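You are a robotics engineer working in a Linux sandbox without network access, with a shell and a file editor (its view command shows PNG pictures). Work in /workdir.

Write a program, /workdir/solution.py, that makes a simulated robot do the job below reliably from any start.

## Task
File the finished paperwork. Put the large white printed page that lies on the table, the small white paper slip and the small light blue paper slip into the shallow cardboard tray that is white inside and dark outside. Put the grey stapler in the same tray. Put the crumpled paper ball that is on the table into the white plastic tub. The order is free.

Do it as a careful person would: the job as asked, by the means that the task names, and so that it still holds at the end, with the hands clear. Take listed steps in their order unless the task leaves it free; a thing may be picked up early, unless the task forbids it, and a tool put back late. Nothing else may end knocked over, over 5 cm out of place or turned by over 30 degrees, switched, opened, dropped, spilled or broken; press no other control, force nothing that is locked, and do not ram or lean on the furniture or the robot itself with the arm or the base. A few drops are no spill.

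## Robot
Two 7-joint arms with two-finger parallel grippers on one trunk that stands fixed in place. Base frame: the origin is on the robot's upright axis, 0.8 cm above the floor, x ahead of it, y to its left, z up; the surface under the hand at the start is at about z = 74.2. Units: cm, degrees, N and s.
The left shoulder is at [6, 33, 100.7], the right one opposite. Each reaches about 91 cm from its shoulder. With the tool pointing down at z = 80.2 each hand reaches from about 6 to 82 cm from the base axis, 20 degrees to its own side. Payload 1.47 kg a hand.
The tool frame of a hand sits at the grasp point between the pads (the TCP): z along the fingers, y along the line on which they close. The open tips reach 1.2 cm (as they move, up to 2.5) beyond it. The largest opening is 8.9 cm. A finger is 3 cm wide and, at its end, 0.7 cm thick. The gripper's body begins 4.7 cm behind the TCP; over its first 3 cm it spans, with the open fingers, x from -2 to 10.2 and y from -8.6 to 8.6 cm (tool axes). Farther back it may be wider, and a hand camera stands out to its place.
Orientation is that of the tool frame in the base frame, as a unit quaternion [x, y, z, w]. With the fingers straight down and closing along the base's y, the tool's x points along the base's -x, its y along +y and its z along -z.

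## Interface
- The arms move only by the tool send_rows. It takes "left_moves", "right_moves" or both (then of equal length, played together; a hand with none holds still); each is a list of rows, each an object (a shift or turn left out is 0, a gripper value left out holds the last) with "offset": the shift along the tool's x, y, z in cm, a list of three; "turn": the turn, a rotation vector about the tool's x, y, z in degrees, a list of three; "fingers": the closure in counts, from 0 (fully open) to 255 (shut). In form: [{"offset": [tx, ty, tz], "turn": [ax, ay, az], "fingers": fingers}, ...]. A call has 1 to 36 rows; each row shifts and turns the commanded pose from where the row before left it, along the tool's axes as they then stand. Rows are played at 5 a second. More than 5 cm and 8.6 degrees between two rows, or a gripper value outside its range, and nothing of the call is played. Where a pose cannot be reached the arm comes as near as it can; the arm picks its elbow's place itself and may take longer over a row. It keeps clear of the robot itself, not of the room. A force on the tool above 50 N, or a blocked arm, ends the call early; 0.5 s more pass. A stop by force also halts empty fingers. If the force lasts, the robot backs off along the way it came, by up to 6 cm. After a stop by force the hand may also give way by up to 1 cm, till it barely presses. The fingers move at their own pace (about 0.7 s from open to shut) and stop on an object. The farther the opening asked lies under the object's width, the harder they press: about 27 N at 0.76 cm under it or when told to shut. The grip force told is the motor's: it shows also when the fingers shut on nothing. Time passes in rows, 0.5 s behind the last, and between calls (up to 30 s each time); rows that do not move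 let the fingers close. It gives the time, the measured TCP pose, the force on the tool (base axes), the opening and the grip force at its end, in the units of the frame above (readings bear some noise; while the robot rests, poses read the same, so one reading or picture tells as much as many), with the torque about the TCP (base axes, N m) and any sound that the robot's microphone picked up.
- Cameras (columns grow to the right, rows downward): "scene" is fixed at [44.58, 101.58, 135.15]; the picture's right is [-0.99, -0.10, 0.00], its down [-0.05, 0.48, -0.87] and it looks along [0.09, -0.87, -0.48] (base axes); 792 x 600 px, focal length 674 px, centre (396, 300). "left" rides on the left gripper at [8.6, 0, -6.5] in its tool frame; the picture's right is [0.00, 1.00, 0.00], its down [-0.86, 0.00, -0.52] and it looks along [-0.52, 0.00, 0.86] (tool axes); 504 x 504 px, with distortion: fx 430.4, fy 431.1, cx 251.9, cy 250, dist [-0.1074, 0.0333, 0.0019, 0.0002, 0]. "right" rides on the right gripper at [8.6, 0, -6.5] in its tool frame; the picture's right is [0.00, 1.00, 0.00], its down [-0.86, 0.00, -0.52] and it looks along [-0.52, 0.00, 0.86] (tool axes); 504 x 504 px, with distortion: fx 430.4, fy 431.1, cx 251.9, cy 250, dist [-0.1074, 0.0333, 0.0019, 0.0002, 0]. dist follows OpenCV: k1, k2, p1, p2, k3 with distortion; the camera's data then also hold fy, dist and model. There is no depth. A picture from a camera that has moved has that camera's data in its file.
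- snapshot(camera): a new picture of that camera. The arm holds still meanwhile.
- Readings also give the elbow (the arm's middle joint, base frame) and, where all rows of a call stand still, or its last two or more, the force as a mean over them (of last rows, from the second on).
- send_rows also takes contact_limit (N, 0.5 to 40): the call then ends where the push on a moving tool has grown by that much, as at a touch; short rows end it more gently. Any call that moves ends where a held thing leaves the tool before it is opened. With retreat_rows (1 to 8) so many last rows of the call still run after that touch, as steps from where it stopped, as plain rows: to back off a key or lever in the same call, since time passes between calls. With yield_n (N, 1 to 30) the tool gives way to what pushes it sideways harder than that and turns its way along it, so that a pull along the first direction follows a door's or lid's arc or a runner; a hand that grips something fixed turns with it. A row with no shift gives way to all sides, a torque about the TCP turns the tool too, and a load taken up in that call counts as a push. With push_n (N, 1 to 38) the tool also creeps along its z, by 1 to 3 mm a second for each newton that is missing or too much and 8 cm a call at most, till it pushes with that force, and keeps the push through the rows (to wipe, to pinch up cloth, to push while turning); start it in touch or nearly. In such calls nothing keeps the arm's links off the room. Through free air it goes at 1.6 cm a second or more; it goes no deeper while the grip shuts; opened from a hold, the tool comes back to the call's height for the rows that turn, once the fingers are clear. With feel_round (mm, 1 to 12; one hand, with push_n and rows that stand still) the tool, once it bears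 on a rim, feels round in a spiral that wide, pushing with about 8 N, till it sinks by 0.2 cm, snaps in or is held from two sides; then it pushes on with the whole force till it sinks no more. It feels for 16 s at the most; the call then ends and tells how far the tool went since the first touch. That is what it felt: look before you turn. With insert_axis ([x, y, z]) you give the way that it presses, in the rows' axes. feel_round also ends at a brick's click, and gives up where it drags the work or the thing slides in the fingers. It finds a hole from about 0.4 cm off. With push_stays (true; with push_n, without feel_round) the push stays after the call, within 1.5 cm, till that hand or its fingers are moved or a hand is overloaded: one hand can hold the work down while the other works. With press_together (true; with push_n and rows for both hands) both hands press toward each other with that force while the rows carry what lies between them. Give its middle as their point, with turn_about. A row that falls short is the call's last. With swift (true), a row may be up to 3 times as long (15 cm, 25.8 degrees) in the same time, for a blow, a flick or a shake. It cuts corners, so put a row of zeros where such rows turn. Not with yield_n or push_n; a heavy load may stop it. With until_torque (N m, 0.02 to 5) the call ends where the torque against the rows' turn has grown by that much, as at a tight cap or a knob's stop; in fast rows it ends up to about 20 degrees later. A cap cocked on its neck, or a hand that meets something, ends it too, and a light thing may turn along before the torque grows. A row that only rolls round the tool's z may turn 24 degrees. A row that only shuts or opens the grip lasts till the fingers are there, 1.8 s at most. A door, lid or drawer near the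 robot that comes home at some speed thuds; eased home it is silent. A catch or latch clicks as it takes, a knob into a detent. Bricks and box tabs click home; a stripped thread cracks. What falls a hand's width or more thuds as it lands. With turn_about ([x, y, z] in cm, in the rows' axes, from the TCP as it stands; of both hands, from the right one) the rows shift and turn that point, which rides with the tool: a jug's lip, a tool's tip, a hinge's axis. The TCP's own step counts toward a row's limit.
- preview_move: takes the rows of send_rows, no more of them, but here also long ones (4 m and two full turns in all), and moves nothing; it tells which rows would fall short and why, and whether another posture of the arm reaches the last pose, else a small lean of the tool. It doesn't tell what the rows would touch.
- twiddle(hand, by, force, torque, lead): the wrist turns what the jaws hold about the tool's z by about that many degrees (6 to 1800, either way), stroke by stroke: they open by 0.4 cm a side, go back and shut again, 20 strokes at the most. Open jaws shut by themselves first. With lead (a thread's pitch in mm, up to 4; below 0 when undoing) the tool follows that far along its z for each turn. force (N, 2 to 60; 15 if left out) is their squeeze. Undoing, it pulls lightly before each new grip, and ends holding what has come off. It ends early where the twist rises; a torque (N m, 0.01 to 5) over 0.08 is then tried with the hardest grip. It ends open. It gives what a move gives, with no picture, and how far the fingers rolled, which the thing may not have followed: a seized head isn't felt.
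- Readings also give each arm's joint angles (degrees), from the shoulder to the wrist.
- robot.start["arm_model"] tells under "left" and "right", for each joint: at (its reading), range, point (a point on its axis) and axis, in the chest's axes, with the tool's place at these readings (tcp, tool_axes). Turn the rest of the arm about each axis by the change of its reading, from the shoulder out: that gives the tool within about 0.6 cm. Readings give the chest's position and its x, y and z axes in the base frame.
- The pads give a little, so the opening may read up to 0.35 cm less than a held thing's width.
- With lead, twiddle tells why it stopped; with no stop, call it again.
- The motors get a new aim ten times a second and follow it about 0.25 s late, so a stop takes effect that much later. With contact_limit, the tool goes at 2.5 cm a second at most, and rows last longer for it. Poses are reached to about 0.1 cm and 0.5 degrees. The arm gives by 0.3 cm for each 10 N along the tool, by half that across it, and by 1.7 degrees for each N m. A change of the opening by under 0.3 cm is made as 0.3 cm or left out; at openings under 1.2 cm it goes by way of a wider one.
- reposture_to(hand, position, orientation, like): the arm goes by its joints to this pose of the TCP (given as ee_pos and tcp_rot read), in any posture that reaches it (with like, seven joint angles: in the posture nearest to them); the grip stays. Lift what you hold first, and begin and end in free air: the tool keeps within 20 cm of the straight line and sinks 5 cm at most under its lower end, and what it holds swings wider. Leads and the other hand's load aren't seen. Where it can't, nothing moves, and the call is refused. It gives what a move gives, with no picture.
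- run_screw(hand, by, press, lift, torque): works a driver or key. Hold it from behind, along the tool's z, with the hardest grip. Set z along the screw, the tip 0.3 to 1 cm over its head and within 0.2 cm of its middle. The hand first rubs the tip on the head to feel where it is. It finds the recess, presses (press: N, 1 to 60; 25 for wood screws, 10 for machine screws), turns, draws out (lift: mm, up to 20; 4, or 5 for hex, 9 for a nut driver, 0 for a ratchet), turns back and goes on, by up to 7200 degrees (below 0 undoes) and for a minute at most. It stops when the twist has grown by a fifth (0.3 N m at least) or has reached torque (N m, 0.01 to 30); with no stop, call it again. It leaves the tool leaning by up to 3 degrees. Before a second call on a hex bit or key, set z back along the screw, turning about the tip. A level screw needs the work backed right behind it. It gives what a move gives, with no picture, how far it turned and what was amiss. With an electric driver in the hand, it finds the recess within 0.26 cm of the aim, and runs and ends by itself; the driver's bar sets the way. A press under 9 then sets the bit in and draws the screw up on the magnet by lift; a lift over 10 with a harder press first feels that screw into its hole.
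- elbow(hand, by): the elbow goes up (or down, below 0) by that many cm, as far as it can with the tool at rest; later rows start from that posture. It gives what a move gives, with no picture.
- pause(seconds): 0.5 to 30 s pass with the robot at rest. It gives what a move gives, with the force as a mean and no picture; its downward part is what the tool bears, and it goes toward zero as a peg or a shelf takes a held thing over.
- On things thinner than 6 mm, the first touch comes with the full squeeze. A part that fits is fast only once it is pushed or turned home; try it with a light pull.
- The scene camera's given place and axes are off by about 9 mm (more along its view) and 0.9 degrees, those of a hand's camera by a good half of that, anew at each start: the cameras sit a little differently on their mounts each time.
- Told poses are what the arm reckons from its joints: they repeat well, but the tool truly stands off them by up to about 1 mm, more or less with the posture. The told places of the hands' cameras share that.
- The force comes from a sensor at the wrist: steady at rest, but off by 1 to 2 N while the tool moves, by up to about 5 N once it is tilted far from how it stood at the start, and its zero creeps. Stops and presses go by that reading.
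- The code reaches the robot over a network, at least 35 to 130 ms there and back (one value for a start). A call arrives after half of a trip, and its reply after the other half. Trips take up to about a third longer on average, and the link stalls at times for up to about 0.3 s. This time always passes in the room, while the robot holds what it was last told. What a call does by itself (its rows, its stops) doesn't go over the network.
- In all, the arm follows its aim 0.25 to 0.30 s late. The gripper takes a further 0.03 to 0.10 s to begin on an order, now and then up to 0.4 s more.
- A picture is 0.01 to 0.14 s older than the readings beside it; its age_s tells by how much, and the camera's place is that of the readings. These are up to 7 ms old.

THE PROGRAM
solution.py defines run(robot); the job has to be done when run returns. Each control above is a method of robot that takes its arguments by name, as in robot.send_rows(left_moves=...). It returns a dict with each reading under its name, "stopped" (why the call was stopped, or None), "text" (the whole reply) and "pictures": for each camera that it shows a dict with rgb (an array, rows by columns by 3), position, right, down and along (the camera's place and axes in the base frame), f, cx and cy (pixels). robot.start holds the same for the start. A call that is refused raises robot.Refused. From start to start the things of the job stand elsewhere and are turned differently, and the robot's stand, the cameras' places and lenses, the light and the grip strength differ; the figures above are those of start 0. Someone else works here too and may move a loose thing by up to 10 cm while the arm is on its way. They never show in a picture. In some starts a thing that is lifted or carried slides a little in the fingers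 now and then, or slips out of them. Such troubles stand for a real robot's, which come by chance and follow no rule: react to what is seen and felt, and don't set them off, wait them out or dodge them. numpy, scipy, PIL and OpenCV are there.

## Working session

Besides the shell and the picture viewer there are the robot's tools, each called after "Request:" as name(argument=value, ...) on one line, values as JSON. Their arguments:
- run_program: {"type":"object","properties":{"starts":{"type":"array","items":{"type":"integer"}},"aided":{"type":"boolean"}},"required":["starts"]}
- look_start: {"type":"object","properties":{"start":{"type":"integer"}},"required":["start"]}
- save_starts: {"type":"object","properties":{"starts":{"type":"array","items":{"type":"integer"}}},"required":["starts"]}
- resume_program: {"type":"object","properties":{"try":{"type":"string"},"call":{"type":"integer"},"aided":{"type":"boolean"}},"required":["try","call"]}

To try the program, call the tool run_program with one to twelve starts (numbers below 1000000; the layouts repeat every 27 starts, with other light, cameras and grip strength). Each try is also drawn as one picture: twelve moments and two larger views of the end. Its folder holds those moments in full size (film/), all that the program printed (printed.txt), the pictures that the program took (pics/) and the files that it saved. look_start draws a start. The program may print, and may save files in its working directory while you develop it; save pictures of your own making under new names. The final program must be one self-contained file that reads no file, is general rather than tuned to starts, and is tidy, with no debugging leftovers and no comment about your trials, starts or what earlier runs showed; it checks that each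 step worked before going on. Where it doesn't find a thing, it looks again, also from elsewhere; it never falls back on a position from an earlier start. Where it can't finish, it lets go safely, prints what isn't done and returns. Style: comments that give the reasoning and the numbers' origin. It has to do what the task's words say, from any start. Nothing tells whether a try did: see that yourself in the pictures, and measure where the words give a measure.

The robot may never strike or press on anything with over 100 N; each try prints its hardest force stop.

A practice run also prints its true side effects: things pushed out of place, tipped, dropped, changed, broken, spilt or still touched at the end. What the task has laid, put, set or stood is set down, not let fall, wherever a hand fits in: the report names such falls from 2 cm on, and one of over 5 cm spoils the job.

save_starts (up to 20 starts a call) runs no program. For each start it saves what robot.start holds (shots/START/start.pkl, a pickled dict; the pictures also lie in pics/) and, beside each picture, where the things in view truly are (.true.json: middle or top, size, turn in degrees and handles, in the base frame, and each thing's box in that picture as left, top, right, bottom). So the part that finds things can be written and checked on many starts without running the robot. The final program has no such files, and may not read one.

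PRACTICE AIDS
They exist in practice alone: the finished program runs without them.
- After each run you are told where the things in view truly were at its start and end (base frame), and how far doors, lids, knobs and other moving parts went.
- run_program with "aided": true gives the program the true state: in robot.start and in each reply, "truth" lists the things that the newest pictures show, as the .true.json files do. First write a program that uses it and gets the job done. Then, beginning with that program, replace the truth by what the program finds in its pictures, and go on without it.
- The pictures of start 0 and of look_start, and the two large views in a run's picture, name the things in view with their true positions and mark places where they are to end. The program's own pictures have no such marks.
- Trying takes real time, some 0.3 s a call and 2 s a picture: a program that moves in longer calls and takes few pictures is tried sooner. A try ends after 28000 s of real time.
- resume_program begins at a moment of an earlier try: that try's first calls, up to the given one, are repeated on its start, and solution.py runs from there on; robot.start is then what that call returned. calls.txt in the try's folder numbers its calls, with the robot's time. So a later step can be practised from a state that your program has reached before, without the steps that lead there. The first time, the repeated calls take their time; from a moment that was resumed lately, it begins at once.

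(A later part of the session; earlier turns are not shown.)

View /tmp/m.png

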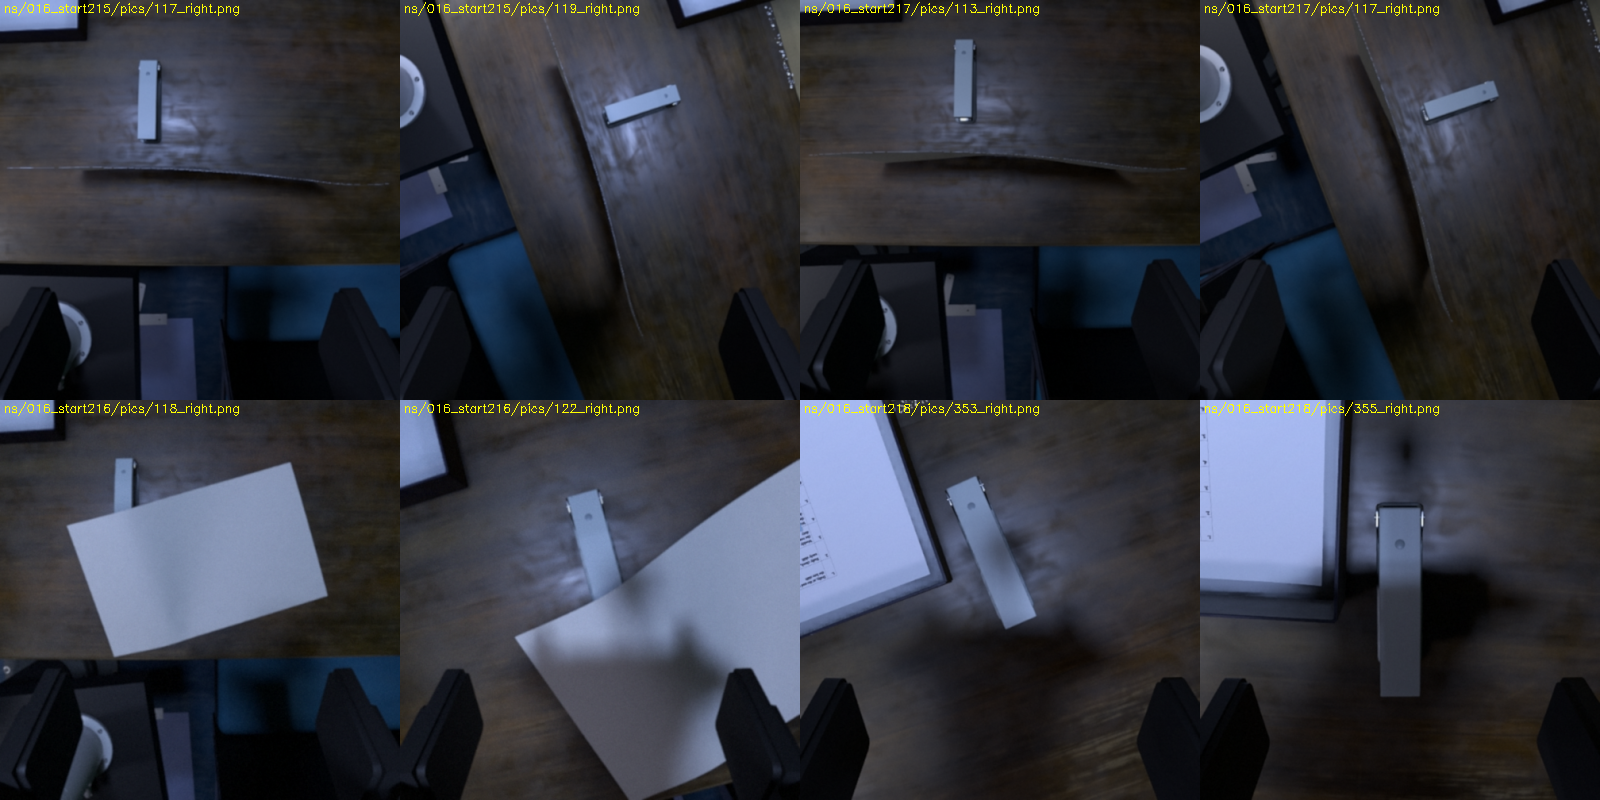

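```bash
cd /workdir && wc -l dev/*.py && cat dev/build.sh && cat dev/quiet.py && cat dev/p1_arm.py
```

```text
   20 dev/data.py
   28 dev/e1.py
   42 dev/e2.py
   42 dev/e3.py
   10 dev/e4.py
   57 dev/e5.py
   28 dev/e6.py
    9 dev/ed.py
   43 dev/fake.py
   24 dev/kin.py
   49 dev/lib0.py
   13 dev/mont.py
  217 dev/p1_arm.py
  105 dev/p2_view.py
  172 dev/p3_find.py
   63 dev/p4_plan.py
  473 dev/p5_job.py
    6 dev/pick.py
    3 dev/quiet.py
   11 dev/rundata.py
   15 dev/sum.py
   16 dev/t_cal.py
   12 dev/t_cal2.py
   13 dev/t_find.py
   11 dev/t_find2.py
   13 dev/t_ver0.py
   23 dev/t_ver1.py
   44 dev/u.py
   19 dev/x1.py
   23 dev/x_drop.py
 1604 total
cd /workdir
cat dev/quiet.py dev/p1_arm.py dev/p2_view.py dev/p3_find.py dev/p4_plan.py dev/p5_job.py $1 > solution.py
python3 -m py_compile solution.py
import builtins
def print(*a):
    with open('dbg.txt','a') as f: builtins.print(*a,file=f)
from collections import namedtuple
from copy import copy
from itertools import combinations, product, takewhile

import cv2
import numpy as np
from scipy import ndimage
from scipy.optimize import least_squares
from scipy.spatial.transform import Rotation as Rot

UP = np.array([0.0, 0.0, 1.0])
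OPEN = 8.9


class Trouble(Exception):
    """A step did not work out; the caller looks again and may retry."""


# --------------------------------------------------------------------------- geometry

def unit(degrees):
    return np.array([np.cos(np.radians(degrees)), np.sin(np.radians(degrees))])


def bearing(v):
    return float(np.degrees(np.arctan2(v[1], v[0])))


def wrap(degrees, period=360):
    return (degrees + period / 2) % period - period / 2


def turned(points, degrees):
    """Points (2D or 3D) turned about the upright axis."""
    c, s = unit(degrees)
    out = np.array(points, float)
    out[..., :2] = out[..., :2] @ np.array([[c, s], [-s, c]])
    return out


def at(xy, z):
    return np.array([xy[0], xy[1], z], float)


def attitude(heading, lean=(0, 0)):
    """Tool orientation: fingers down with the camera toward `heading`, then tipped so that
    the fingers point toward the horizontal vector `lean` by its length in degrees."""
    tip = Rot.from_rotvec([lean[1], -lean[0], 0], degrees=True)
    return tip * Rot.from_euler("xz", [180, heading], degrees=True)


def heading_and_lean(rot):
    """The inverse of attitude()."""
    z = rot.apply(UP)
    lean = unit(bearing(z)) * np.degrees(np.arccos(np.clip(-z[2], -1, 1)))
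    tip = Rot.from_rotvec([lean[1], -lean[0], 0], degrees=True)
    return bearing((tip.inv() * rot).apply([1, 0, 0])), lean


def tip_reach(width):
    """How far the fingertips stand beyond the TCP; they swing out as the jaws close."""
    return float(np.interp(width, [0, 3, 4.5, 6, 7.5, OPEN], [2.5, 2.5, 2.35, 2.1, 1.7, 1.2]))


# --------------------------------------------------------------------------- arms

class Arm:
    """One arm, driven by absolute poses. A waypoint is (position, orientation, opening);
    entries that are None or left out keep their last value."""

    def __init__(self, robot, side):
        self.robot, self.side = robot, side
        self.model = robot.start["arm_model"][side]
        self.chest = np.array(robot.start["chest position"])
        self.shoulder = self.chest + self.model["point"][0]
        self.shut = False
        self.note(robot.start)

    def note(self, reply):
        self.pos = np.array(reply[self.side + "_ee_pos"], float)
        self.rot = Rot.from_quat(reply[self.side + "_tcp_rot"])
        self.width = reply[self.side + "_gripper_width"]
        self.force = np.array(reply[self.side + "_wrist_force"])
        self.joints = np.array(reply[self.side + "_joint angles"])
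        print('  ',self.side,reply['clock'],self.pos,np.round(np.hstack(heading_and_lean(self.rot))),self.width,self.force,self.joints.round(),np.round(reply[self.side+'_elbow']),reply['stopped'] or '',reply.get('sound',''))  #DBG
        return reply["stopped"]

    def rows(self, way, step, turn):
        pos, rot, fingers, rows = self.pos, self.rot, {}, []
        for point in way:
            goal, goal_rot, width = (*point, None, None)[:3]
            if width is not None:
                fingers = {"fingers": int(round(255 * (1 - np.clip(width / OPEN, 0, 1))))}
            shift = np.zeros(3) if goal is None else goal - pos
            twist = np.zeros(3) if goal_rot is None else (rot.inv() * goal_rot).as_rotvec(degrees=True)
            n = max(1, int(np.ceil(max(np.linalg.norm(shift) / step, np.linalg.norm(twist) / turn))))
            for _ in range(n):
                rows.append({"offset": rot.inv().apply(shift / n).tolist(), "turn": (twist / n).tolist(), **fingers})
                rot = rot * Rot.from_rotvec(twist / n, degrees=True)
            pos = pos + shift
        return rows, pos

    def send(self, *way, step=4.0, turn=8.0, **options):
        """Plays the waypoints. Returns why the call was stopped (or None) and the miss in cm."""
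        rows, goal = self.rows(way, step, turn)
        if "fingers" in rows[-1]:
            self.shut = rows[-1]["fingers"] == 255
        for i in range(0, len(rows), 36):
            stopped = self.note(self.robot.send_rows(**{self.side + "_moves": rows[i:i + 36]}, **options))
            if stopped:
                break
        return stopped, self.pos - goal

    def move(self, *way, **options):
        """Like send(), for moves that have to arrive."""
        stopped, miss = self.send(*way, **options)
        if self.shut and not self.holds():
            raise Trouble("it slipped out of the fingers")
        if stopped or np.linalg.norm(miss) > 1.0:
            raise Trouble(stopped or f"the {self.side} hand fell short by {np.linalg.norm(miss):.1f} cm")

    def arc(self, goal, rot, width=None, step=4.0, turn=7.5):
        """Waypoints round the shoulder: a straight line could run into the arm's own column.
        The camera's heading is counted from 'outward', as the last joint ends at 'inward'."""
        def polar(pos, rot):
            out = (pos - self.shoulder)[:2]
            heading, lean = heading_and_lean(rot)
            a = bearing(out)
            return np.array([a, np.linalg.norm(out), pos[2], wrap(heading - a), *turned(lean, -a)])

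        def pose(v):
            pos = at(self.shoulder[:2] + v[1] * unit(v[0]), v[2])
            return pos, attitude(v[0] + v[3], turned(v[4:], v[0])), width

        first, last = polar(self.pos, self.rot), polar(goal, rot)
        fine = [pose(v) for v in np.linspace(first, last, 21)]
        pace = max(max(np.linalg.norm(b[0] - a[0]) / step, np.degrees((a[1].inv() * b[1]).magnitude()) / turn)
                   for a, b in zip(fine, fine[1:]))
        return [pose(v) for v in np.linspace(first, last, int(20.5 * pace) + 2)[1:]]

    def forward(self, joints):
        m, rot, shift = self.model, np.eye(3), np.zeros(3)
        for axis, point, change in zip(m["axis"], m["point"], np.radians(joints - m["at"])):
            step = cv2.Rodrigues(np.array(axis) * change)[0]
            shift = shift + rot @ (point - step @ point)
            rot = rot @ step
        return self.chest + shift + rot @ m["tcp"], rot @ np.transpose(m["tool_axes"])

    def posture(self, goal, rot):
        """The joint angles for a pose with the elbow on top (third joint at zero), where it is
        far from all furniture; None if that is out of reach or near the end of a joint."""
        def error(joints):
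            pos, axes = self.forward(joints)
            return np.r_[pos - goal, 20 * (axes - rot.as_matrix()).ravel(), joints[2]]

        sign = self.model["axis"][0][2]
        out = bearing(goal - self.shoulder)
        guess = [sign * out, 0, 0, 110, 0, 60, -sign * wrap(heading_and_lean(rot)[0] - out)]
        fit = least_squares(error, guess, max_nfev=25)
        low, high = np.transpose(self.model["range"])
        return fit.x if fit.cost < 0.005 and np.all((low + 4 < fit.x) & (fit.x < high - 4)) else None

    def easy(self, waypoint):
        """Whether it is in reach without stretching the elbow or straightening the wrist (there
        the arm swings about)."""
        joints = self.posture(*waypoint[:2])
        return joints is not None and joints[3] > 50 and joints[5] > 10

    def first_easy(self, waypoints):
        for waypoint in filter(self.easy, waypoints):
            return waypoint
        raise Trouble(f"a place is out of the {self.side} hand's reach")

    def travel(self, goal, rot):
        """Takes the hand to a pose in free air: gently with a load; otherwise it opens on the way,
        and the elbow goes back on top if it has wandered."""
        if self.shut:
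            return self.move(*self.arc(goal, rot, step=2.5, turn=5))
        stopped, miss = self.send(*self.arc(goal, rot, OPEN))
        if stopped:
            raise Trouble(stopped)
        if np.linalg.norm(miss) > 0.5 or abs(self.joints[2]) > 25 or self.joints[5] < 0:
            like = self.posture(goal, rot)
            self.note(self.robot.reposture_to(hand=self.side, position=goal.tolist(),
                                              orientation=rot.as_quat().tolist(),
                                              like=(self.joints if like is None else like).tolist()))

    def rise(self, z):
        """Up to z, the first 5 cm straight. Far out the reach shrinks with the height, so the
        hand then draws in as well."""
        up = max(z - self.pos[2], 0)
        goal = self.pos + up * UP
        if self.stretch(goal) > 60 and not self.easy((goal, self.rot)):
            goal -= at(4 * unit(self.outward(goal)), 0)
        self.send((self.pos + min(up, 5) * UP,), (goal,), step=1.7)

    def grip(self, width):
        self.send((None, None, width), (None,))

    def release(self):
        """Opens wide for all but paper: the ball, squeezed to 3.4 cm, springs back to over 5."""
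        self.grip(7.5 if self.width > 1 else 2.0)

    def holds(self):
        """Shut on nothing, the opening reads 0; on a sheet of paper 0.16 cm."""
        return self.shut and self.width > 0.07

    def outward(self, xy):
        return bearing(xy[:2] - self.shoulder[:2])

    def lean_for(self, xy):
        """Upright, the hand works up to 68 cm from the shoulder; each degree that the fingers
        lean outward adds 0.45 cm."""
        return float(np.clip((self.stretch(xy) - 68) / 0.45, 0, 45))

    def stretch(self, xy):
        return np.linalg.norm(xy[..., :2] - self.shoulder[:2], axis=-1)
```

```bash
cd /workdir && cat dev/p5_job.py | head -420
```

```text
# --------------------------------------------------------------------------- the job

# Views that cover the desk from several sides: arm, aim, distance, heading, tilt.
SURVEY = [("right", (42, -14), 54, 100, 31), ("right", (35, -25), 38, 10, 0), ("right", (71, -12), 55, 5, 31),
          ("right", (69, -32), 55, -5, 31), ("right", (40, -54), 52, -90, 25), ("left", (42, 35), 54, 60, 31),
          ("left", (45, 15), 40, -20, 5), ("left", (48, 3), 50, -90, 31), ("left", (65, 18), 50, -15, 31)]
# An idle hand waits high up on its own side, and watches the other's half of the desk from there.
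WATCH = {"left": ((52, -17), 83, 96, -29), "right": ((45, 26), 78, -90, -27)}
HOVER = 13.0        # fingertips this high pass over the tub, the tallest thing within reach
STAPLER_LIFT = 7.5  # enough for the tray's rim
STATION_Y = -57.0   # right of the robot's base plate (y > -45), the hand has room below the table's edge
OVERHANG = {"page": 3.9, "slip": 3.3}   # enough for a finger; the paper's middle stays well on the table


def edge_grip(tip, direction, tilt, width):
    """The waypoint for a hand that leans toward `direction` with one finger above the other,
    and has the inner edge of the lower fingertip at `tip`."""
    rot = attitude(direction - 90, tilt * unit(direction))
    return tip - rot.apply([0, width / 2, tip_reach(width)]), rot, width


def standing(xy, z, rot, width, depth):
    """The TCP of a hand whose lowest corner is at z, with the point `depth` beyond the TCP over xy."""
    return at(xy - rot.apply(depth * UP)[:2], z - rot.apply(hand_hull(width))[:, 2].min())


class Desk:
    def __init__(self, robot):
        self.robot = robot
        self.left, self.right = Arm(robot, "left"), Arm(robot, "right")
        self.mounts = {"left": np.zeros(6), "right": np.zeros(6)}
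        self.arm = self.idle = None
        self.table = 75.0   # a guess, till the first survey has measured it
        self.station = self.inward = None
        self.load = self.way_back = None
        self.things = []
        self.contents = {}   # the last look into each container
        self.todo = ["ball", "page", "slip", "slip", "stapler"]

    # ------------------------------------------------------------------ looking

    def park(self, arm):
        arm.travel(*self.view_pose(*WATCH[arm.side]))

    def use(self, arm):
        """One arm works at a time."""
        if arm is not self.arm:
            other = self.left if arm is self.right else self.right
            self.park(other)
            self.arm, self.idle = arm, other
        return arm

    def snap(self, arm):
        return View(self.robot.snapshot(camera=arm.side)["pictures"][arm.side], self.mounts[arm.side])

    def view_pose(self, xy, distance, heading, tilt):
        """Puts xy a little above the picture's middle, away from the fingers. That ray is
        upright when the tool tilts by 25 degrees."""
        rot = attitude(heading, tilt * unit(heading))
        return at(xy, self.table) - rot.apply(np.array([8.6, 0, -6.5]) + distance * np.array([-0.42, 0, 0.91])), rot

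    def look(self, thing, distance, aside=0):
        """A picture from above; tray and page fit in only if they lie across it."""
        arm = self.arm
        if arm.stretch(thing.xy) > 78 and thing.name != "tray" and not arm.shut:
            arm = self.use(min(self.left, self.right, key=lambda a: a.stretch(thing.xy)))
        heading = arm.outward(thing.xy)
        if thing.shape.length > 30:
            heading += wrap(thing.yaw + 90 - heading, 180)
        arm.travel(*arm.first_easy(self.view_pose(thing.xy, distance, heading + turn, tilt)
                                   for tilt in (25, 5, 45) for turn in (aside, 0, 90)))
        return self.snap(arm)

    def lies_free(self, seen, things):
        """Whether it is on the table, and not just a part of one of the other things."""
        return (seen.xy - self.station) @ unit(self.inward) > 0 and all(
            min(t.distance(seen.xy), seen.distance(t.xy)) > 0 for t in things)

    def survey(self):
        views, far = [], {}
        for side, *aim in sorted(SURVEY, key=lambda v: self.arm is not getattr(self, v[0])):
            self.use(getattr(self, side)).travel(*self.view_pose(*aim))
            views.append(self.snap(self.arm))
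            if self.station is None and side not in far:
                far[side] = self.snap(self.idle)
        if self.station is None:
            # Only with the far views can a camera's turn be told well from its shift.
            self.table = calibrate(views + list(far.values()), list(self.mounts.values()), self.table)
            self.station, self.inward = table_edge(views, self.table, STATION_Y)
            print('table',self.table,self.station,self.inward,self.mounts,calibrate.dbg[0],np.median(calibrate.dbg[1]),table_edge.dbg)  #DBG
        found = [t for view in views for name in set(self.todo) | {"tray", "tub"}
                 for t in spot(view, name, self.table)]
        self.things, wanted = [], self.todo + ["tray", "tub"]
        # Large things are seldom whole in a picture, and seldom matched by chance: they get a bonus.
        for thing in sorted(found, key=lambda t: -t.score - t.shape.length / 200):
            if thing.name in wanted and thing.score > thing.shape.sure and self.lies_free(thing, self.things):
                self.things.append(thing)
                wanted.remove(thing.name)
        print('survey',*[f'{t.name} {t.xy.round(1)} {t.yaw:.0f} {t.score:.2f};' for t in self.things])  #DBG

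    def known(self, name):
        """The thing of this kind as last seen (of two slips, the one nearer the station)."""
        return min((t for t in self.things if t.name == name), default=None,
                   key=lambda t: np.linalg.norm(t.xy - self.station))

    def others(self, thing):
        return [t for t in self.things if t is not thing]

    def recognise(self, view, thing):
        """Brings the thing's place up to date if the picture shows it. Where it is expected, half
        of its outline will do."""
        for seen in spot(view, thing.name, self.table):
            print('   seen',seen.name,*seen.xy.round(2),round(seen.yaw,1),round(seen.score,2))  #DBG
            needed = 0.5 if np.linalg.norm(seen.xy - thing.xy) < 1.5 else thing.shape.sure
            if seen.score > needed and self.lies_free(seen, self.others(thing)):
                thing.xy, thing.yaw, thing.view = seen.xy, thing.yaw + wrap(seen.yaw - thing.yaw, 180), view
                return True
        return False

    def inspect(self, thing):
        """Looks at a thing from above; failing that, from higher up and from other sides."""
        near = 52 if thing.large else 30
        return any(self.recognise(self.look(thing, *how), thing) for how in ((near, 0), (54, 70), (54, -70)))

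    def find(self, name):
        for again in (False, True):
            if again:
                self.survey()
            thing = self.known(name)
            if thing and self.inspect(thing):
                return thing
        raise Trouble(f"the {name} was not found")

    def glance(self, thing):
        """A look without moving. What is too large for the camera over it, the idle hand sees; as
        that view is only good to half a centimetre, it corrects nothing under a whole one."""
        view = self.snap(self.idle if thing.large else self.arm)
        if thing.large:
            seen = trace(view, thing, self.table)
            print('   watch',thing.name,round(seen.score,2),round(seen.mismatch(thing),2),*(seen.xy-thing.xy).round(2))  #DBG
            if seen.score > 0.52 and seen.mismatch(thing) < 1.0:
                return True
        return self.recognise(view, thing)

    def hover(self, thing, plan, height=HOVER):
        """Goes over the place of work and looks once more, as someone may have moved the thing.
        plan(thing) gives the arm, its waypoint at the thing and anything else; the last plan is returned."""
        for _ in range(4):
            arm, (pos, rot, width), *rest = plan(thing)
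            self.use(arm).travel(pos + height * UP, rot)
            before = copy(thing)
            if not self.glance(thing):
                if not self.inspect(thing):
                    raise Trouble(f"the {thing.name} is gone from its place")
                if before.mismatch(thing) < 0.7:
                    self.use(arm).travel(pos + height * UP, rot)
            if before.mismatch(thing) < 0.7:
                return arm, (pos + at(thing.xy - before.xy, 0), rot, width), *rest
        raise Trouble(f"the {thing.name} doesn't stay in place")

    # ------------------------------------------------------------------ ball and stapler

    def pick(self, thing, arm, tilts, height):
        """Takes it with the grip that has the most room round the hand: the ball from any side, the
        stapler across its base, right down at the table. Returns the pose of the grip."""
        def plan(thing):
            ball, out, grips = thing.name == "ball", arm.outward(thing.xy), []
            turns, width, z = (range(-105, 106, 15), 8.0, 0.6) if ball else ([wrap(thing.yaw - out, 180)], 6.5, 0.3)
            for turn, tilt in product(turns, tilts):
                rot = attitude(out + turn, tilt * unit(out + turn))
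                pos = standing(thing.xy, z, rot, 3.0, 1.2)
                room = clearance(pos + rot.apply(hand_hull(width)), self.others(thing)).min()
                grips.append((abs(turn) / 200 - min(room, 2.5), (pos + self.table * UP, rot, width)))
            grips.sort(key=lambda g: g[0])
            return arm, arm.first_easy(g for _, g in grips if arm.easy((g[0] + HOVER / 2 * UP, g[1])))

        _, (pos, rot, width) = self.hover(thing, plan)
        arm.move((pos + 6.5 * UP, rot, width), step=2)
        arm.move((pos,), step=0.5, contact_limit=6)
        self.load, self.way_back = thing, [(pos + height * UP, rot), (pos, rot)]
        arm.grip(0)
        if not 2 < arm.width < 6:
            raise Trouble("the fingers missed it")
        arm.move((pos + UP,), (pos + height * UP,), step=1.5)
        return pos, rot

    def set_down(self, pos):
        """The descent ends at a touch, in case the thing has slid down in the fingers."""
        arm = self.arm
        arm.send((pos,), step=0.4, contact_limit=5)
        if arm.pos[2] > pos[2] + 2:
            raise Trouble("it could not be lowered to its place")
        arm.release()
        arm.rise(self.table + HOVER + 3)

    def bin_ball(self, ball, tub):
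        def plan(tub):
            """The hand fits in the tub with the jaws along it, and a little back from the middle
            for the camera's sake; leaning raises the camera, but lowers the box opposite it."""
            headings = sorted((tub.yaw + 90, tub.yaw - 90), key=lambda h: abs(wrap(h - self.left.outward(tub.xy))))
            poses = []
            for (tilt, back), heading in product(((8, 1.8), (0, 3.3)), headings):
                rot = attitude(heading, tilt * unit(heading))
                poses.append((standing(tub.xy - back * unit(heading), self.table + 1.1, rot, 3.0, 1.2), rot, 0))
            return self.left, self.left.first_easy(poses)

        # With its side raised, the camera stays above stamp and pen pot.
        self.pick(ball, self.left, (15, 30, 0), HOVER)
        self.set_down(self.hover(tub, plan)[1][0])

    def take_stapler(self, stapler, place):
        """Returns the function that gives the waypoint for setting it down at a place, lengthwise
        from the table's edge. To stand level at a far place, it is taken with the hand leaning."""
        tilt = self.right.lean_for(place)
        pos, rot = self.pick(stapler, self.right, (tilt, tilt + 15), STAPLER_LIFT)
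        turn = wrap(self.inward - stapler.yaw, 180)
        offset = turned(pos - at(stapler.xy, 0), turn)
        return lambda xy, rise: (at(xy, rise) + offset, Rot.from_euler("z", turn, degrees=True) * rot, 0)

    def in_tray(self, tray, across, along):
        """A place in the tray; `across` counts away from the robot, `along` to its left."""
        close = self.contents["tray"]
        middle = tray.xy + turned(floor_offset(close, self.table), wrap(tray.yaw - close.yaw, 180))
        return middle + turned([across, along], wrap(tray.yaw + 90, 180))

    def file_stapler(self, stapler, tray):
        """It goes to the tray's right end, beside the slips; floor and page are 0.45 cm thick."""
        def plan(tray):
            return self.right, self.right.first_easy(stand(self.in_tray(tray, across, -13), 0.45)
                                                     for across in (-1, -3, -4.5))

        stand = self.take_stapler(stapler, self.in_tray(tray, -4.5, -13))
        self.set_down(self.hover(tray, plan, STAPLER_LIFT)[1][0])

    def clear_lane(self, paper):
        """Papers are slid along the table's edge; a stapler in that lane is first set farther in."""
        stapler, inward = self.known("stapler"), unit(self.inward)
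        if not stapler or not self.inspect(stapler):
            return
        lane = 2 * (self.paper_goal(paper).xy - self.station) @ inward + OVERHANG[paper.name]
        if ((stapler.outline(24)[0] - self.station) @ inward).min() < max(lane, 14):
            places = [self.station + turned([26, along], self.inward) for along in (0, -5, -10)]
            place = max(places, key=lambda xy: min(10, *(t.distance(xy) for t in self.others(stapler))))
            pos, rot, _ = self.take_stapler(stapler, place)(place, 0)
            self.right.travel(pos + STAPLER_LIFT * UP, rot)
            self.set_down(pos)
            stapler.xy, stapler.yaw = place, self.inward

    # ------------------------------------------------------------------ paper

    def paper_goal(self, paper):
        """The page lies along the edge, as it has to pass the stapler; a slip lies across it."""
        page = paper.name == "page"
        depth = (paper.shape.width if page else paper.shape.length) / 2 - OVERHANG[paper.name]
        goal = Thing(paper.name, self.station + depth * unit(self.inward), self.inward + 90 * page)
        goal.frame = self.inward
        return goal

    def plan_stroke(self, paper):
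        """One stroke of two fingertips that takes the paper toward the station. The camera stands
        out low enough to meet the tub, so it faces the other way if that leaves room."""
        arms = [self.right]
        if self.right.lean_for(paper.xy):
            arms = sorted((self.left, self.right), key=lambda a: a.stretch(paper.xy))
        strokes = []
        for turn, arm in product((0,) if paper.large else (-70, -10, 50), arms):
            room, *plan = self.stroke(paper, arm, self.inward + turn)
            # The hull is generous, so a way may be a little tight. An upright hand is worth some room.
            if room > -2:
                strokes.append((min(room, 1) - arm.lean_for(paper.xy) / 12, plan))
                if strokes[-1][0] > 0.5:
                    break
        if not strokes:
            raise Trouble("there is no free way to the table's edge")
        return max(strokes, key=lambda s: s[0])[1]

    def stroke(self, paper, arm, heading):
        """The least room on the way, the arm, the first and the further waypoints, and the paper's last place."""
        goal, inward = self.paper_goal(paper), unit(self.inward)
        twists = wrap(goal.yaw - paper.yaw, 15) + 15.0 * np.arange(-8, 9)
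        if paper.large:
            width, press, twist = 6.0, 5 * inward, wrap(goal.yaw - paper.yaw, 180)
            twists = np.linspace(twist, 0, 1 + int(abs(twist) / 7))
        elif np.linalg.norm(paper.xy - goal.xy) < 8:
            width, press, heading = 3.0, 1.5 * inward, self.inward
        else:
            # A long stroke ends short of the edge, for a look before the slip goes out over it.
            width, press = 3.0, np.zeros(2)
            goal.xy += 5 * inward
        far, tilt = self.right.lean_for(paper.xy) > 0, arm.lean_for(paper.xy)
        if tilt:
            heading = arm.outward(paper.xy)
        rot = attitude(heading, tilt * unit(heading))
        hand = standing(press, 0, rot, width, tip_reach(width))

        def allowed(points, twist):
            """Between 24 and 70 cm from the shoulder, and clear of the last joint's end."""
            out = points + turned(hand, twist) - arm.shoulder
            facing = np.abs(wrap(heading + twist - np.degrees(np.arctan2(out[..., 1], out[..., 0]))))
            return far | (facing < 130) & (np.abs(np.hypot(out[..., 0], out[..., 1]) - 47) < 23)

        hull = hand + rot.apply(hand_hull(width))
        way = plan_slide(paper, goal, self.others(paper), hull[hull[:, 2] < 11.5], [0] if far else twists, allowed)
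        poses = [(at(xy, self.table) + turned(hand, twist), Rot.from_euler("z", twist, degrees=True) * rot, width)
                 for *xy, twist, _ in way]
        if far:
            # It ends where the right hand can take over upright, or the lean has become too much.
            poses = poses[:4] + list(takewhile(arm.easy, poses[4:np.argmax(self.right.stretch(way) < 63) + 1]))
            way = way[:len(poses)]
        print('   way',arm.side,round(heading),round(tilt),way[::6].round(1).tolist(),way[-1].round(1),way[:,3].min().round(1))  #DBG
        return way[:, 3].min(), arm, poses[0], poses[1:], way[-1]

    def slide_out(self, paper):
        """Paper can't be pinched off the table, so it is slid until it stands out over the edge."""
        self.clear_lane(paper)
        for _ in range(8):
            goal = self.paper_goal(paper)
            miss = np.abs([*turned(paper.xy - goal.xy, -self.inward), wrap(paper.yaw - goal.yaw, 180)])
            if np.all(miss < (0.6, 2.5, 3 if paper.name == "page" else 8)):
                return
            arm, (pos, rot, width), stroke, end = self.hover(paper, self.plan_stroke)
            arm.move((pos + 3 * UP, rot, width), step=2.5)
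            arm.move((pos + 0.5 * UP,), step=0.5, contact_limit=8)
            # Pads grip paper better than wood does; 4 N are clear of the force sensor's drift.
            arm.send(*[(None,)] * 5, push_n=4)
            sink = (arm.pos[2] - pos[2]) * UP
            print('   sink',sink[2])  #DBG
            try:
                arm.move(*[(p + sink, r) for p, r, _ in stroke], step=1.5, turn=5.1, push_n=4)
            finally:
                paper.xy, paper.yaw = end[:2] + (arm.pos - stroke[-1][0])[:2], paper.yaw + end[2]
            arm.rise(self.table + HOVER + 3)
            if not (paper.name == "slip" and self.glance(paper) or self.inspect(paper)):
                raise Trouble(f"the {paper.name} did not follow the fingers")
        raise Trouble(f"the {paper.name} could not be brought to the table's edge")

    def scoop(self, paper):
        """Passes one finger under the paper's free end and takes it by its faces. Returns how far
        the paper's middle lies beyond the fingertips."""
        arm, page = self.use(self.right), paper.name == "page"
        middle, along = turned(paper.xy - self.station, -self.inward)
        out = (paper.shape.width if page else paper.shape.length) / 2 - middle

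        def tip(inward, height, width, tilt=58):
            """At 58 degrees the wrist stays well above the seats behind the table."""
            xy = self.station + turned([inward, along], self.inward)
            return edge_grip(at(xy, self.table + height), self.inward, tilt, width)

        arm.travel(*tip(-out - 1.2, 12, 5)[:2])
        arm.move(tip(-out - 1.2, 2, 5), step=2.5)
        # The finger dives along its own length, so its face doesn't lift the paper on the way.
        arm.move(tip(-out - 1.2, -0.6, 5), tip(-0.7, -0.6 - 0.62 * (out + 0.3), 5), tip(-0.7, 0.8, 5), step=0.8)
        # The page folds like a tent unless it hangs straight down.
        lift = [tip(4, 10, 0, 30), tip(12, 17, 0, 5), tip(14, 25, 0, 0)] if page else [tip(4, 14, 0)]
        self.load, self.way_back = paper, lift[::-1] + [tip(1, 1.5, 0)]
        arm.send(*[tip(-0.7, 0.8, width) for width in (4.3, 3.6, 2.9, 2.2, 1.5, 0, 0, 0)])
        if not arm.holds():
            raise Trouble("the fingers missed it")
        arm.move(*lift, step=1.5, turn=4)
        return middle + 0.9

    def file_page(self, page, tray):
        def tip(lean, across, height, tilt, width=0):
            """To reach a far tray the hand tilts by `lean` at least; the page's lower edge then
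            hangs 0.12 cm farther out for each degree."""
            extra = max(lean - tilt, 0)
            return edge_grip(at(self.in_tray(tray, across - 0.12 * extra, 0), self.table + 0.3 + height),
                             wrap(tray.yaw + 90, 180), tilt + extra, width)

        def plan(tray):
            *waypoint, lean = self.right.first_easy((*tip(lean, -8.5, hang + 6.5, 0), lean) for lean in range(0, 33, 4))
            return self.right, waypoint, lean

        self.slide_out(page)
        middle = self.scoop(page)
        hang = middle + page.shape.width / 2
        arm, _, lean = self.hover(tray, plan, 0)
        print('   floor',self.in_tray(tray,0,0),lean)  #DBG
        # Lowered on its edge, the page would crumple. Instead it is drawn back over the near rim
        # (12.5 cm from the middle), which bends it forward, and then fed in as down a chute.
        way = [(-8.5, hang + 1.5, 0), (-13.5, hang + 1, 0), (-17.5, 18, 10), (-21.5, 15, 20), (-23, 11.8, 25),
               (-20, 10, 25), (-16, 9, 25), (-11, 7, 25), (-middle, 2.5, 22)]
        arm.move(*[tip(lean, *point) for point in way], step=1, turn=3)
        arm.grip(2.5)
        arm.move(tip(lean, -middle - 4, 6.5, 22, 2.5), step=0.7)
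        arm.move(tip(lean, -middle - 6, HOVER + 2, 15, 2.5))

    def file_slip(self, slip, tray):
        """The slips go one behind the other. The hand leans along the tray, or more across it
        where it would not reach otherwise."""
        def tip(across, direction, back, height, width=0):
            direction += wrap(tray.yaw + 90, 180)
            xy = self.in_tray(tray, across, 6 if self.todo.count("slip") == 2 else -6) - back * unit(direction)
            return edge_grip(at(xy, self.table + 0.3 + height), direction, 45, width)

        def plan(tray):
            ways = []
            for way in ((0, 90), (-2.5, 90), (-5, 90), (-3.5, 60), (-1, 30)):
                pos, rot, width = tip(*way, 0, 1.6, 2.0)
                if fits_in(tray, pos - self.table * UP + rot.apply(hand_hull(width))):
                    ways.append((*tip(*way, -2, 5), way))
            *waypoint, way = self.right.first_easy(ways)
            return self.right, waypoint, way

        self.slide_out(slip)
        self.scoop(slip)
        arm, waypoint, way = self.hover(tray, plan, 9)
        arm.move(waypoint, tip(*way, 0, 1.6), step=1)
        arm.grip(2.0)
        arm.send(tip(*way, 4, 4.5, 2.0), step=0.7)
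        arm.rise(self.table + HOVER + 3)

    # ------------------------------------------------------------------ the whole

    def let_go(self):
        """After trouble: what is held goes back to where it came from, and the hand rises clear."""
        arm = self.arm
        if arm.holds():
```

```bash
cd /workdir && sed -n 414,480p dev/p5_job.py; cat dev/p4_plan.py
```

```text
    # ------------------------------------------------------------------ the whole

    def let_go(self):
        """After trouble: what is held goes back to where it came from, and the hand rises clear."""
        arm = self.arm
        if arm.holds():
            pos, rot = self.way_back[0][:2]
            arm.send((at(arm.pos, max(arm.pos[2], pos[2])),), step=1.5)
            arm.send(*arm.arc(pos, rot, step=2.5, turn=5))
            arm.send(*self.way_back, step=0.5, turn=4, contact_limit=5)
        if arm.shut:
            self.load.xy = arm.pos[:2]   # where to look for it first
            arm.release()
        arm.send((arm.pos - arm.rot.apply(5 * UP),), step=1)
        arm.rise(self.table + HOVER + 3)

    def attempt(self, name, step):
        """Runs a step and gives its result, or None after trouble."""
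        try:
            return step()
        except (Trouble, self.robot.Refused) as trouble:
            print(f"Trouble with the {name}: {trouble}")
            self.let_go()

    def put_away(self, name):
        """Tries till a look into the container shows something new. After trouble that is looked
        for, too: what slips from the fingers may well land inside."""
        home, arm = ("tub", self.left) if name == "ball" else ("tray", self.right)
        step = {"ball": self.bin_ball, "page": self.file_page, "slip": self.file_slip, "stapler": self.file_stapler}

        def look_inside():
            self.use(arm)
            self.contents[home] = copy(self.find(home))
            return self.contents[home]

        if not self.things:
            self.survey()
        before = self.contents.get(home) or look_inside()
        for _ in range(3):
            print('=====',name)  #DBG
            self.attempt(name, lambda: step[name](self.find(name), self.known(home) or self.find(home)))
            # A slip, the ball or the stapler marks 10 to 25 square cm, the page's print 190; noise under 2.
            area = changed_area(before, look_inside(), self.table)
            print('   changed',area)  #DBG
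            if area > (80 if name == "page" else 4.5):
                self.things = self.others(self.load)
                return self.todo.remove(name)

    def work(self):
        # A second round, as what hid a thing or stood in its way may be gone by then.
        for _ in range(2):
            for name in list(self.todo):
                self.attempt(name, lambda: self.put_away(name))
        self.attempt("hand", lambda: self.park(self.arm))
        print("Not put away: " + ", ".join(self.todo) if self.todo else "All is put away.")


def run(robot):
    Desk(robot).work()


# --------------------------------------------------------------------------- planning

def hand_hull(width):
    """Points round fingers, knuckles, body, camera and the box opposite it, in the tool frame."""
    tip, half = tip_reach(width), width / 2
    z = np.linspace(tip, -14, 12)
    levels = [-14, -9, tip - 7.5, tip - 4.5, tip]
    x = np.interp(z, levels, [3.7, 2.5, 2, 1.5, 1.5])
    y = np.interp(z, levels, [5.2, 5.2 + 0.5 * half, 5.5 + 0.7 * half, half + 1.3, half + 0.7])
    rings = [np.column_stack([i * x, j * y, z]) for i in (-1, 1) for j in (-1, -0.4, 0.4, 1)]
    boxes = [*product((6.8, 10.4), (-1.8, 1.8), (-4.4, -8.5)), *product((-4, -6), (-2, 2), (-8.8, -13))]
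    return np.vstack(rings + [boxes])


def clearance(points, things):
    """How far points (z counted from the table) keep from the things that stand up."""
    gaps = [np.maximum(t.distance(points), points[..., 2] - t.shape.top) for t in things if t.shape.top > 1]
    return np.min(gaps + [np.full(points.shape[:-1], 99.0)], 0)


def fits_in(box, points):
    """Whether points (z counted from the table) are all above a container's rim or well within it."""
    return np.all((points[:, 2] > box.shape.top + 0.4) | (box.distance(points) < -1.3))


def plan_slide(paper, goal, things, hull, twists, allowed):
    """The cheapest way to slide a paper to the Thing `goal`, as rows of (x, y, twist, room).

    `goal.frame` is the direction onto the table; the paper never comes nearer to the edge than at
    the goal. `hull` is the hand, from the paper's middle. allowed(points, twist) tells where the
    arm can follow. The search runs on a 1 cm grid with one layer for each of the twists.
    """
    start = turned(paper.xy - goal.xy, -goal.frame)
    low = np.floor([min(0, start[0] + 0.5), min(0, start[1]) - 10])
    grid = turned(level_grid(low, np.maximum(start, 0) + 12, 0, 1.0), goal.frame) + at(goal.xy, 0)
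    rim = paper.outline(24)[0] - paper.xy
    cost, room = np.zeros((2, len(twists), *grid.shape[:2]))
    left = np.full(cost.shape, 1e9)
    for k, twist in enumerate(twists):
        sheet = Thing(paper.name, (0, 0), paper.yaw + twist)
        gap = clearance(grid[:, :, None] + turned(hull, twist), things).min(2)
        for thing in things:
            foot = 2.0 if thing.name == "tub" else 0.0   # the tub narrows downward
            gap = np.minimum(gap, foot + thing.distance(grid[:, :, None, :2] + turned(rim, twist)).min(2))
            gap = np.minimum(gap, foot + sheet.distance(thing.outline(24)[0] - grid[:, :, None, :2]).min(2))
        room[k], cost[k] = gap, 2 * np.maximum(3 - gap, 0) ** 2 + 1000 * ~allowed(grid, twist)
        if abs(wrap(sheet.yaw - goal.yaw, 180)) < 1 or len(twists) == 1:
            left[k, int(-low[0]), int(-low[1])] = 0
    steps = np.linalg.norm(np.mgrid[-1:2, -1:2, -1:2], axis=0)
    steps[1, 1, 1] = 1e9
    for _ in range(sum(cost.shape)):
        left = np.minimum(left, cost + ndimage.grey_erosion(left, structure=-steps, mode="constant", cval=1e9))
    left = np.pad(left, 1, constant_values=1e10)
    cells = [np.r_[np.abs(twists).argmin(), np.round(start - low)].astype(int)]
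    while left[tuple(cells[-1] + 1)] > 0:
        k, i, j = cells[-1]
        cells.append(cells[-1] - 1 + np.unravel_index((left[k:k + 3, i:i + 3, j:j + 3] + steps).argmin(), steps.shape))
    way = np.array([(*grid[i, j, :2], twists[k], room[k, i, j]) for k, i, j in cells + cells[-1:]])
    way[0, :3] = *paper.xy, 0
    way[1:-1] = (way[:-2] + way[1:-1] + way[2:]) / 3
    return way
```

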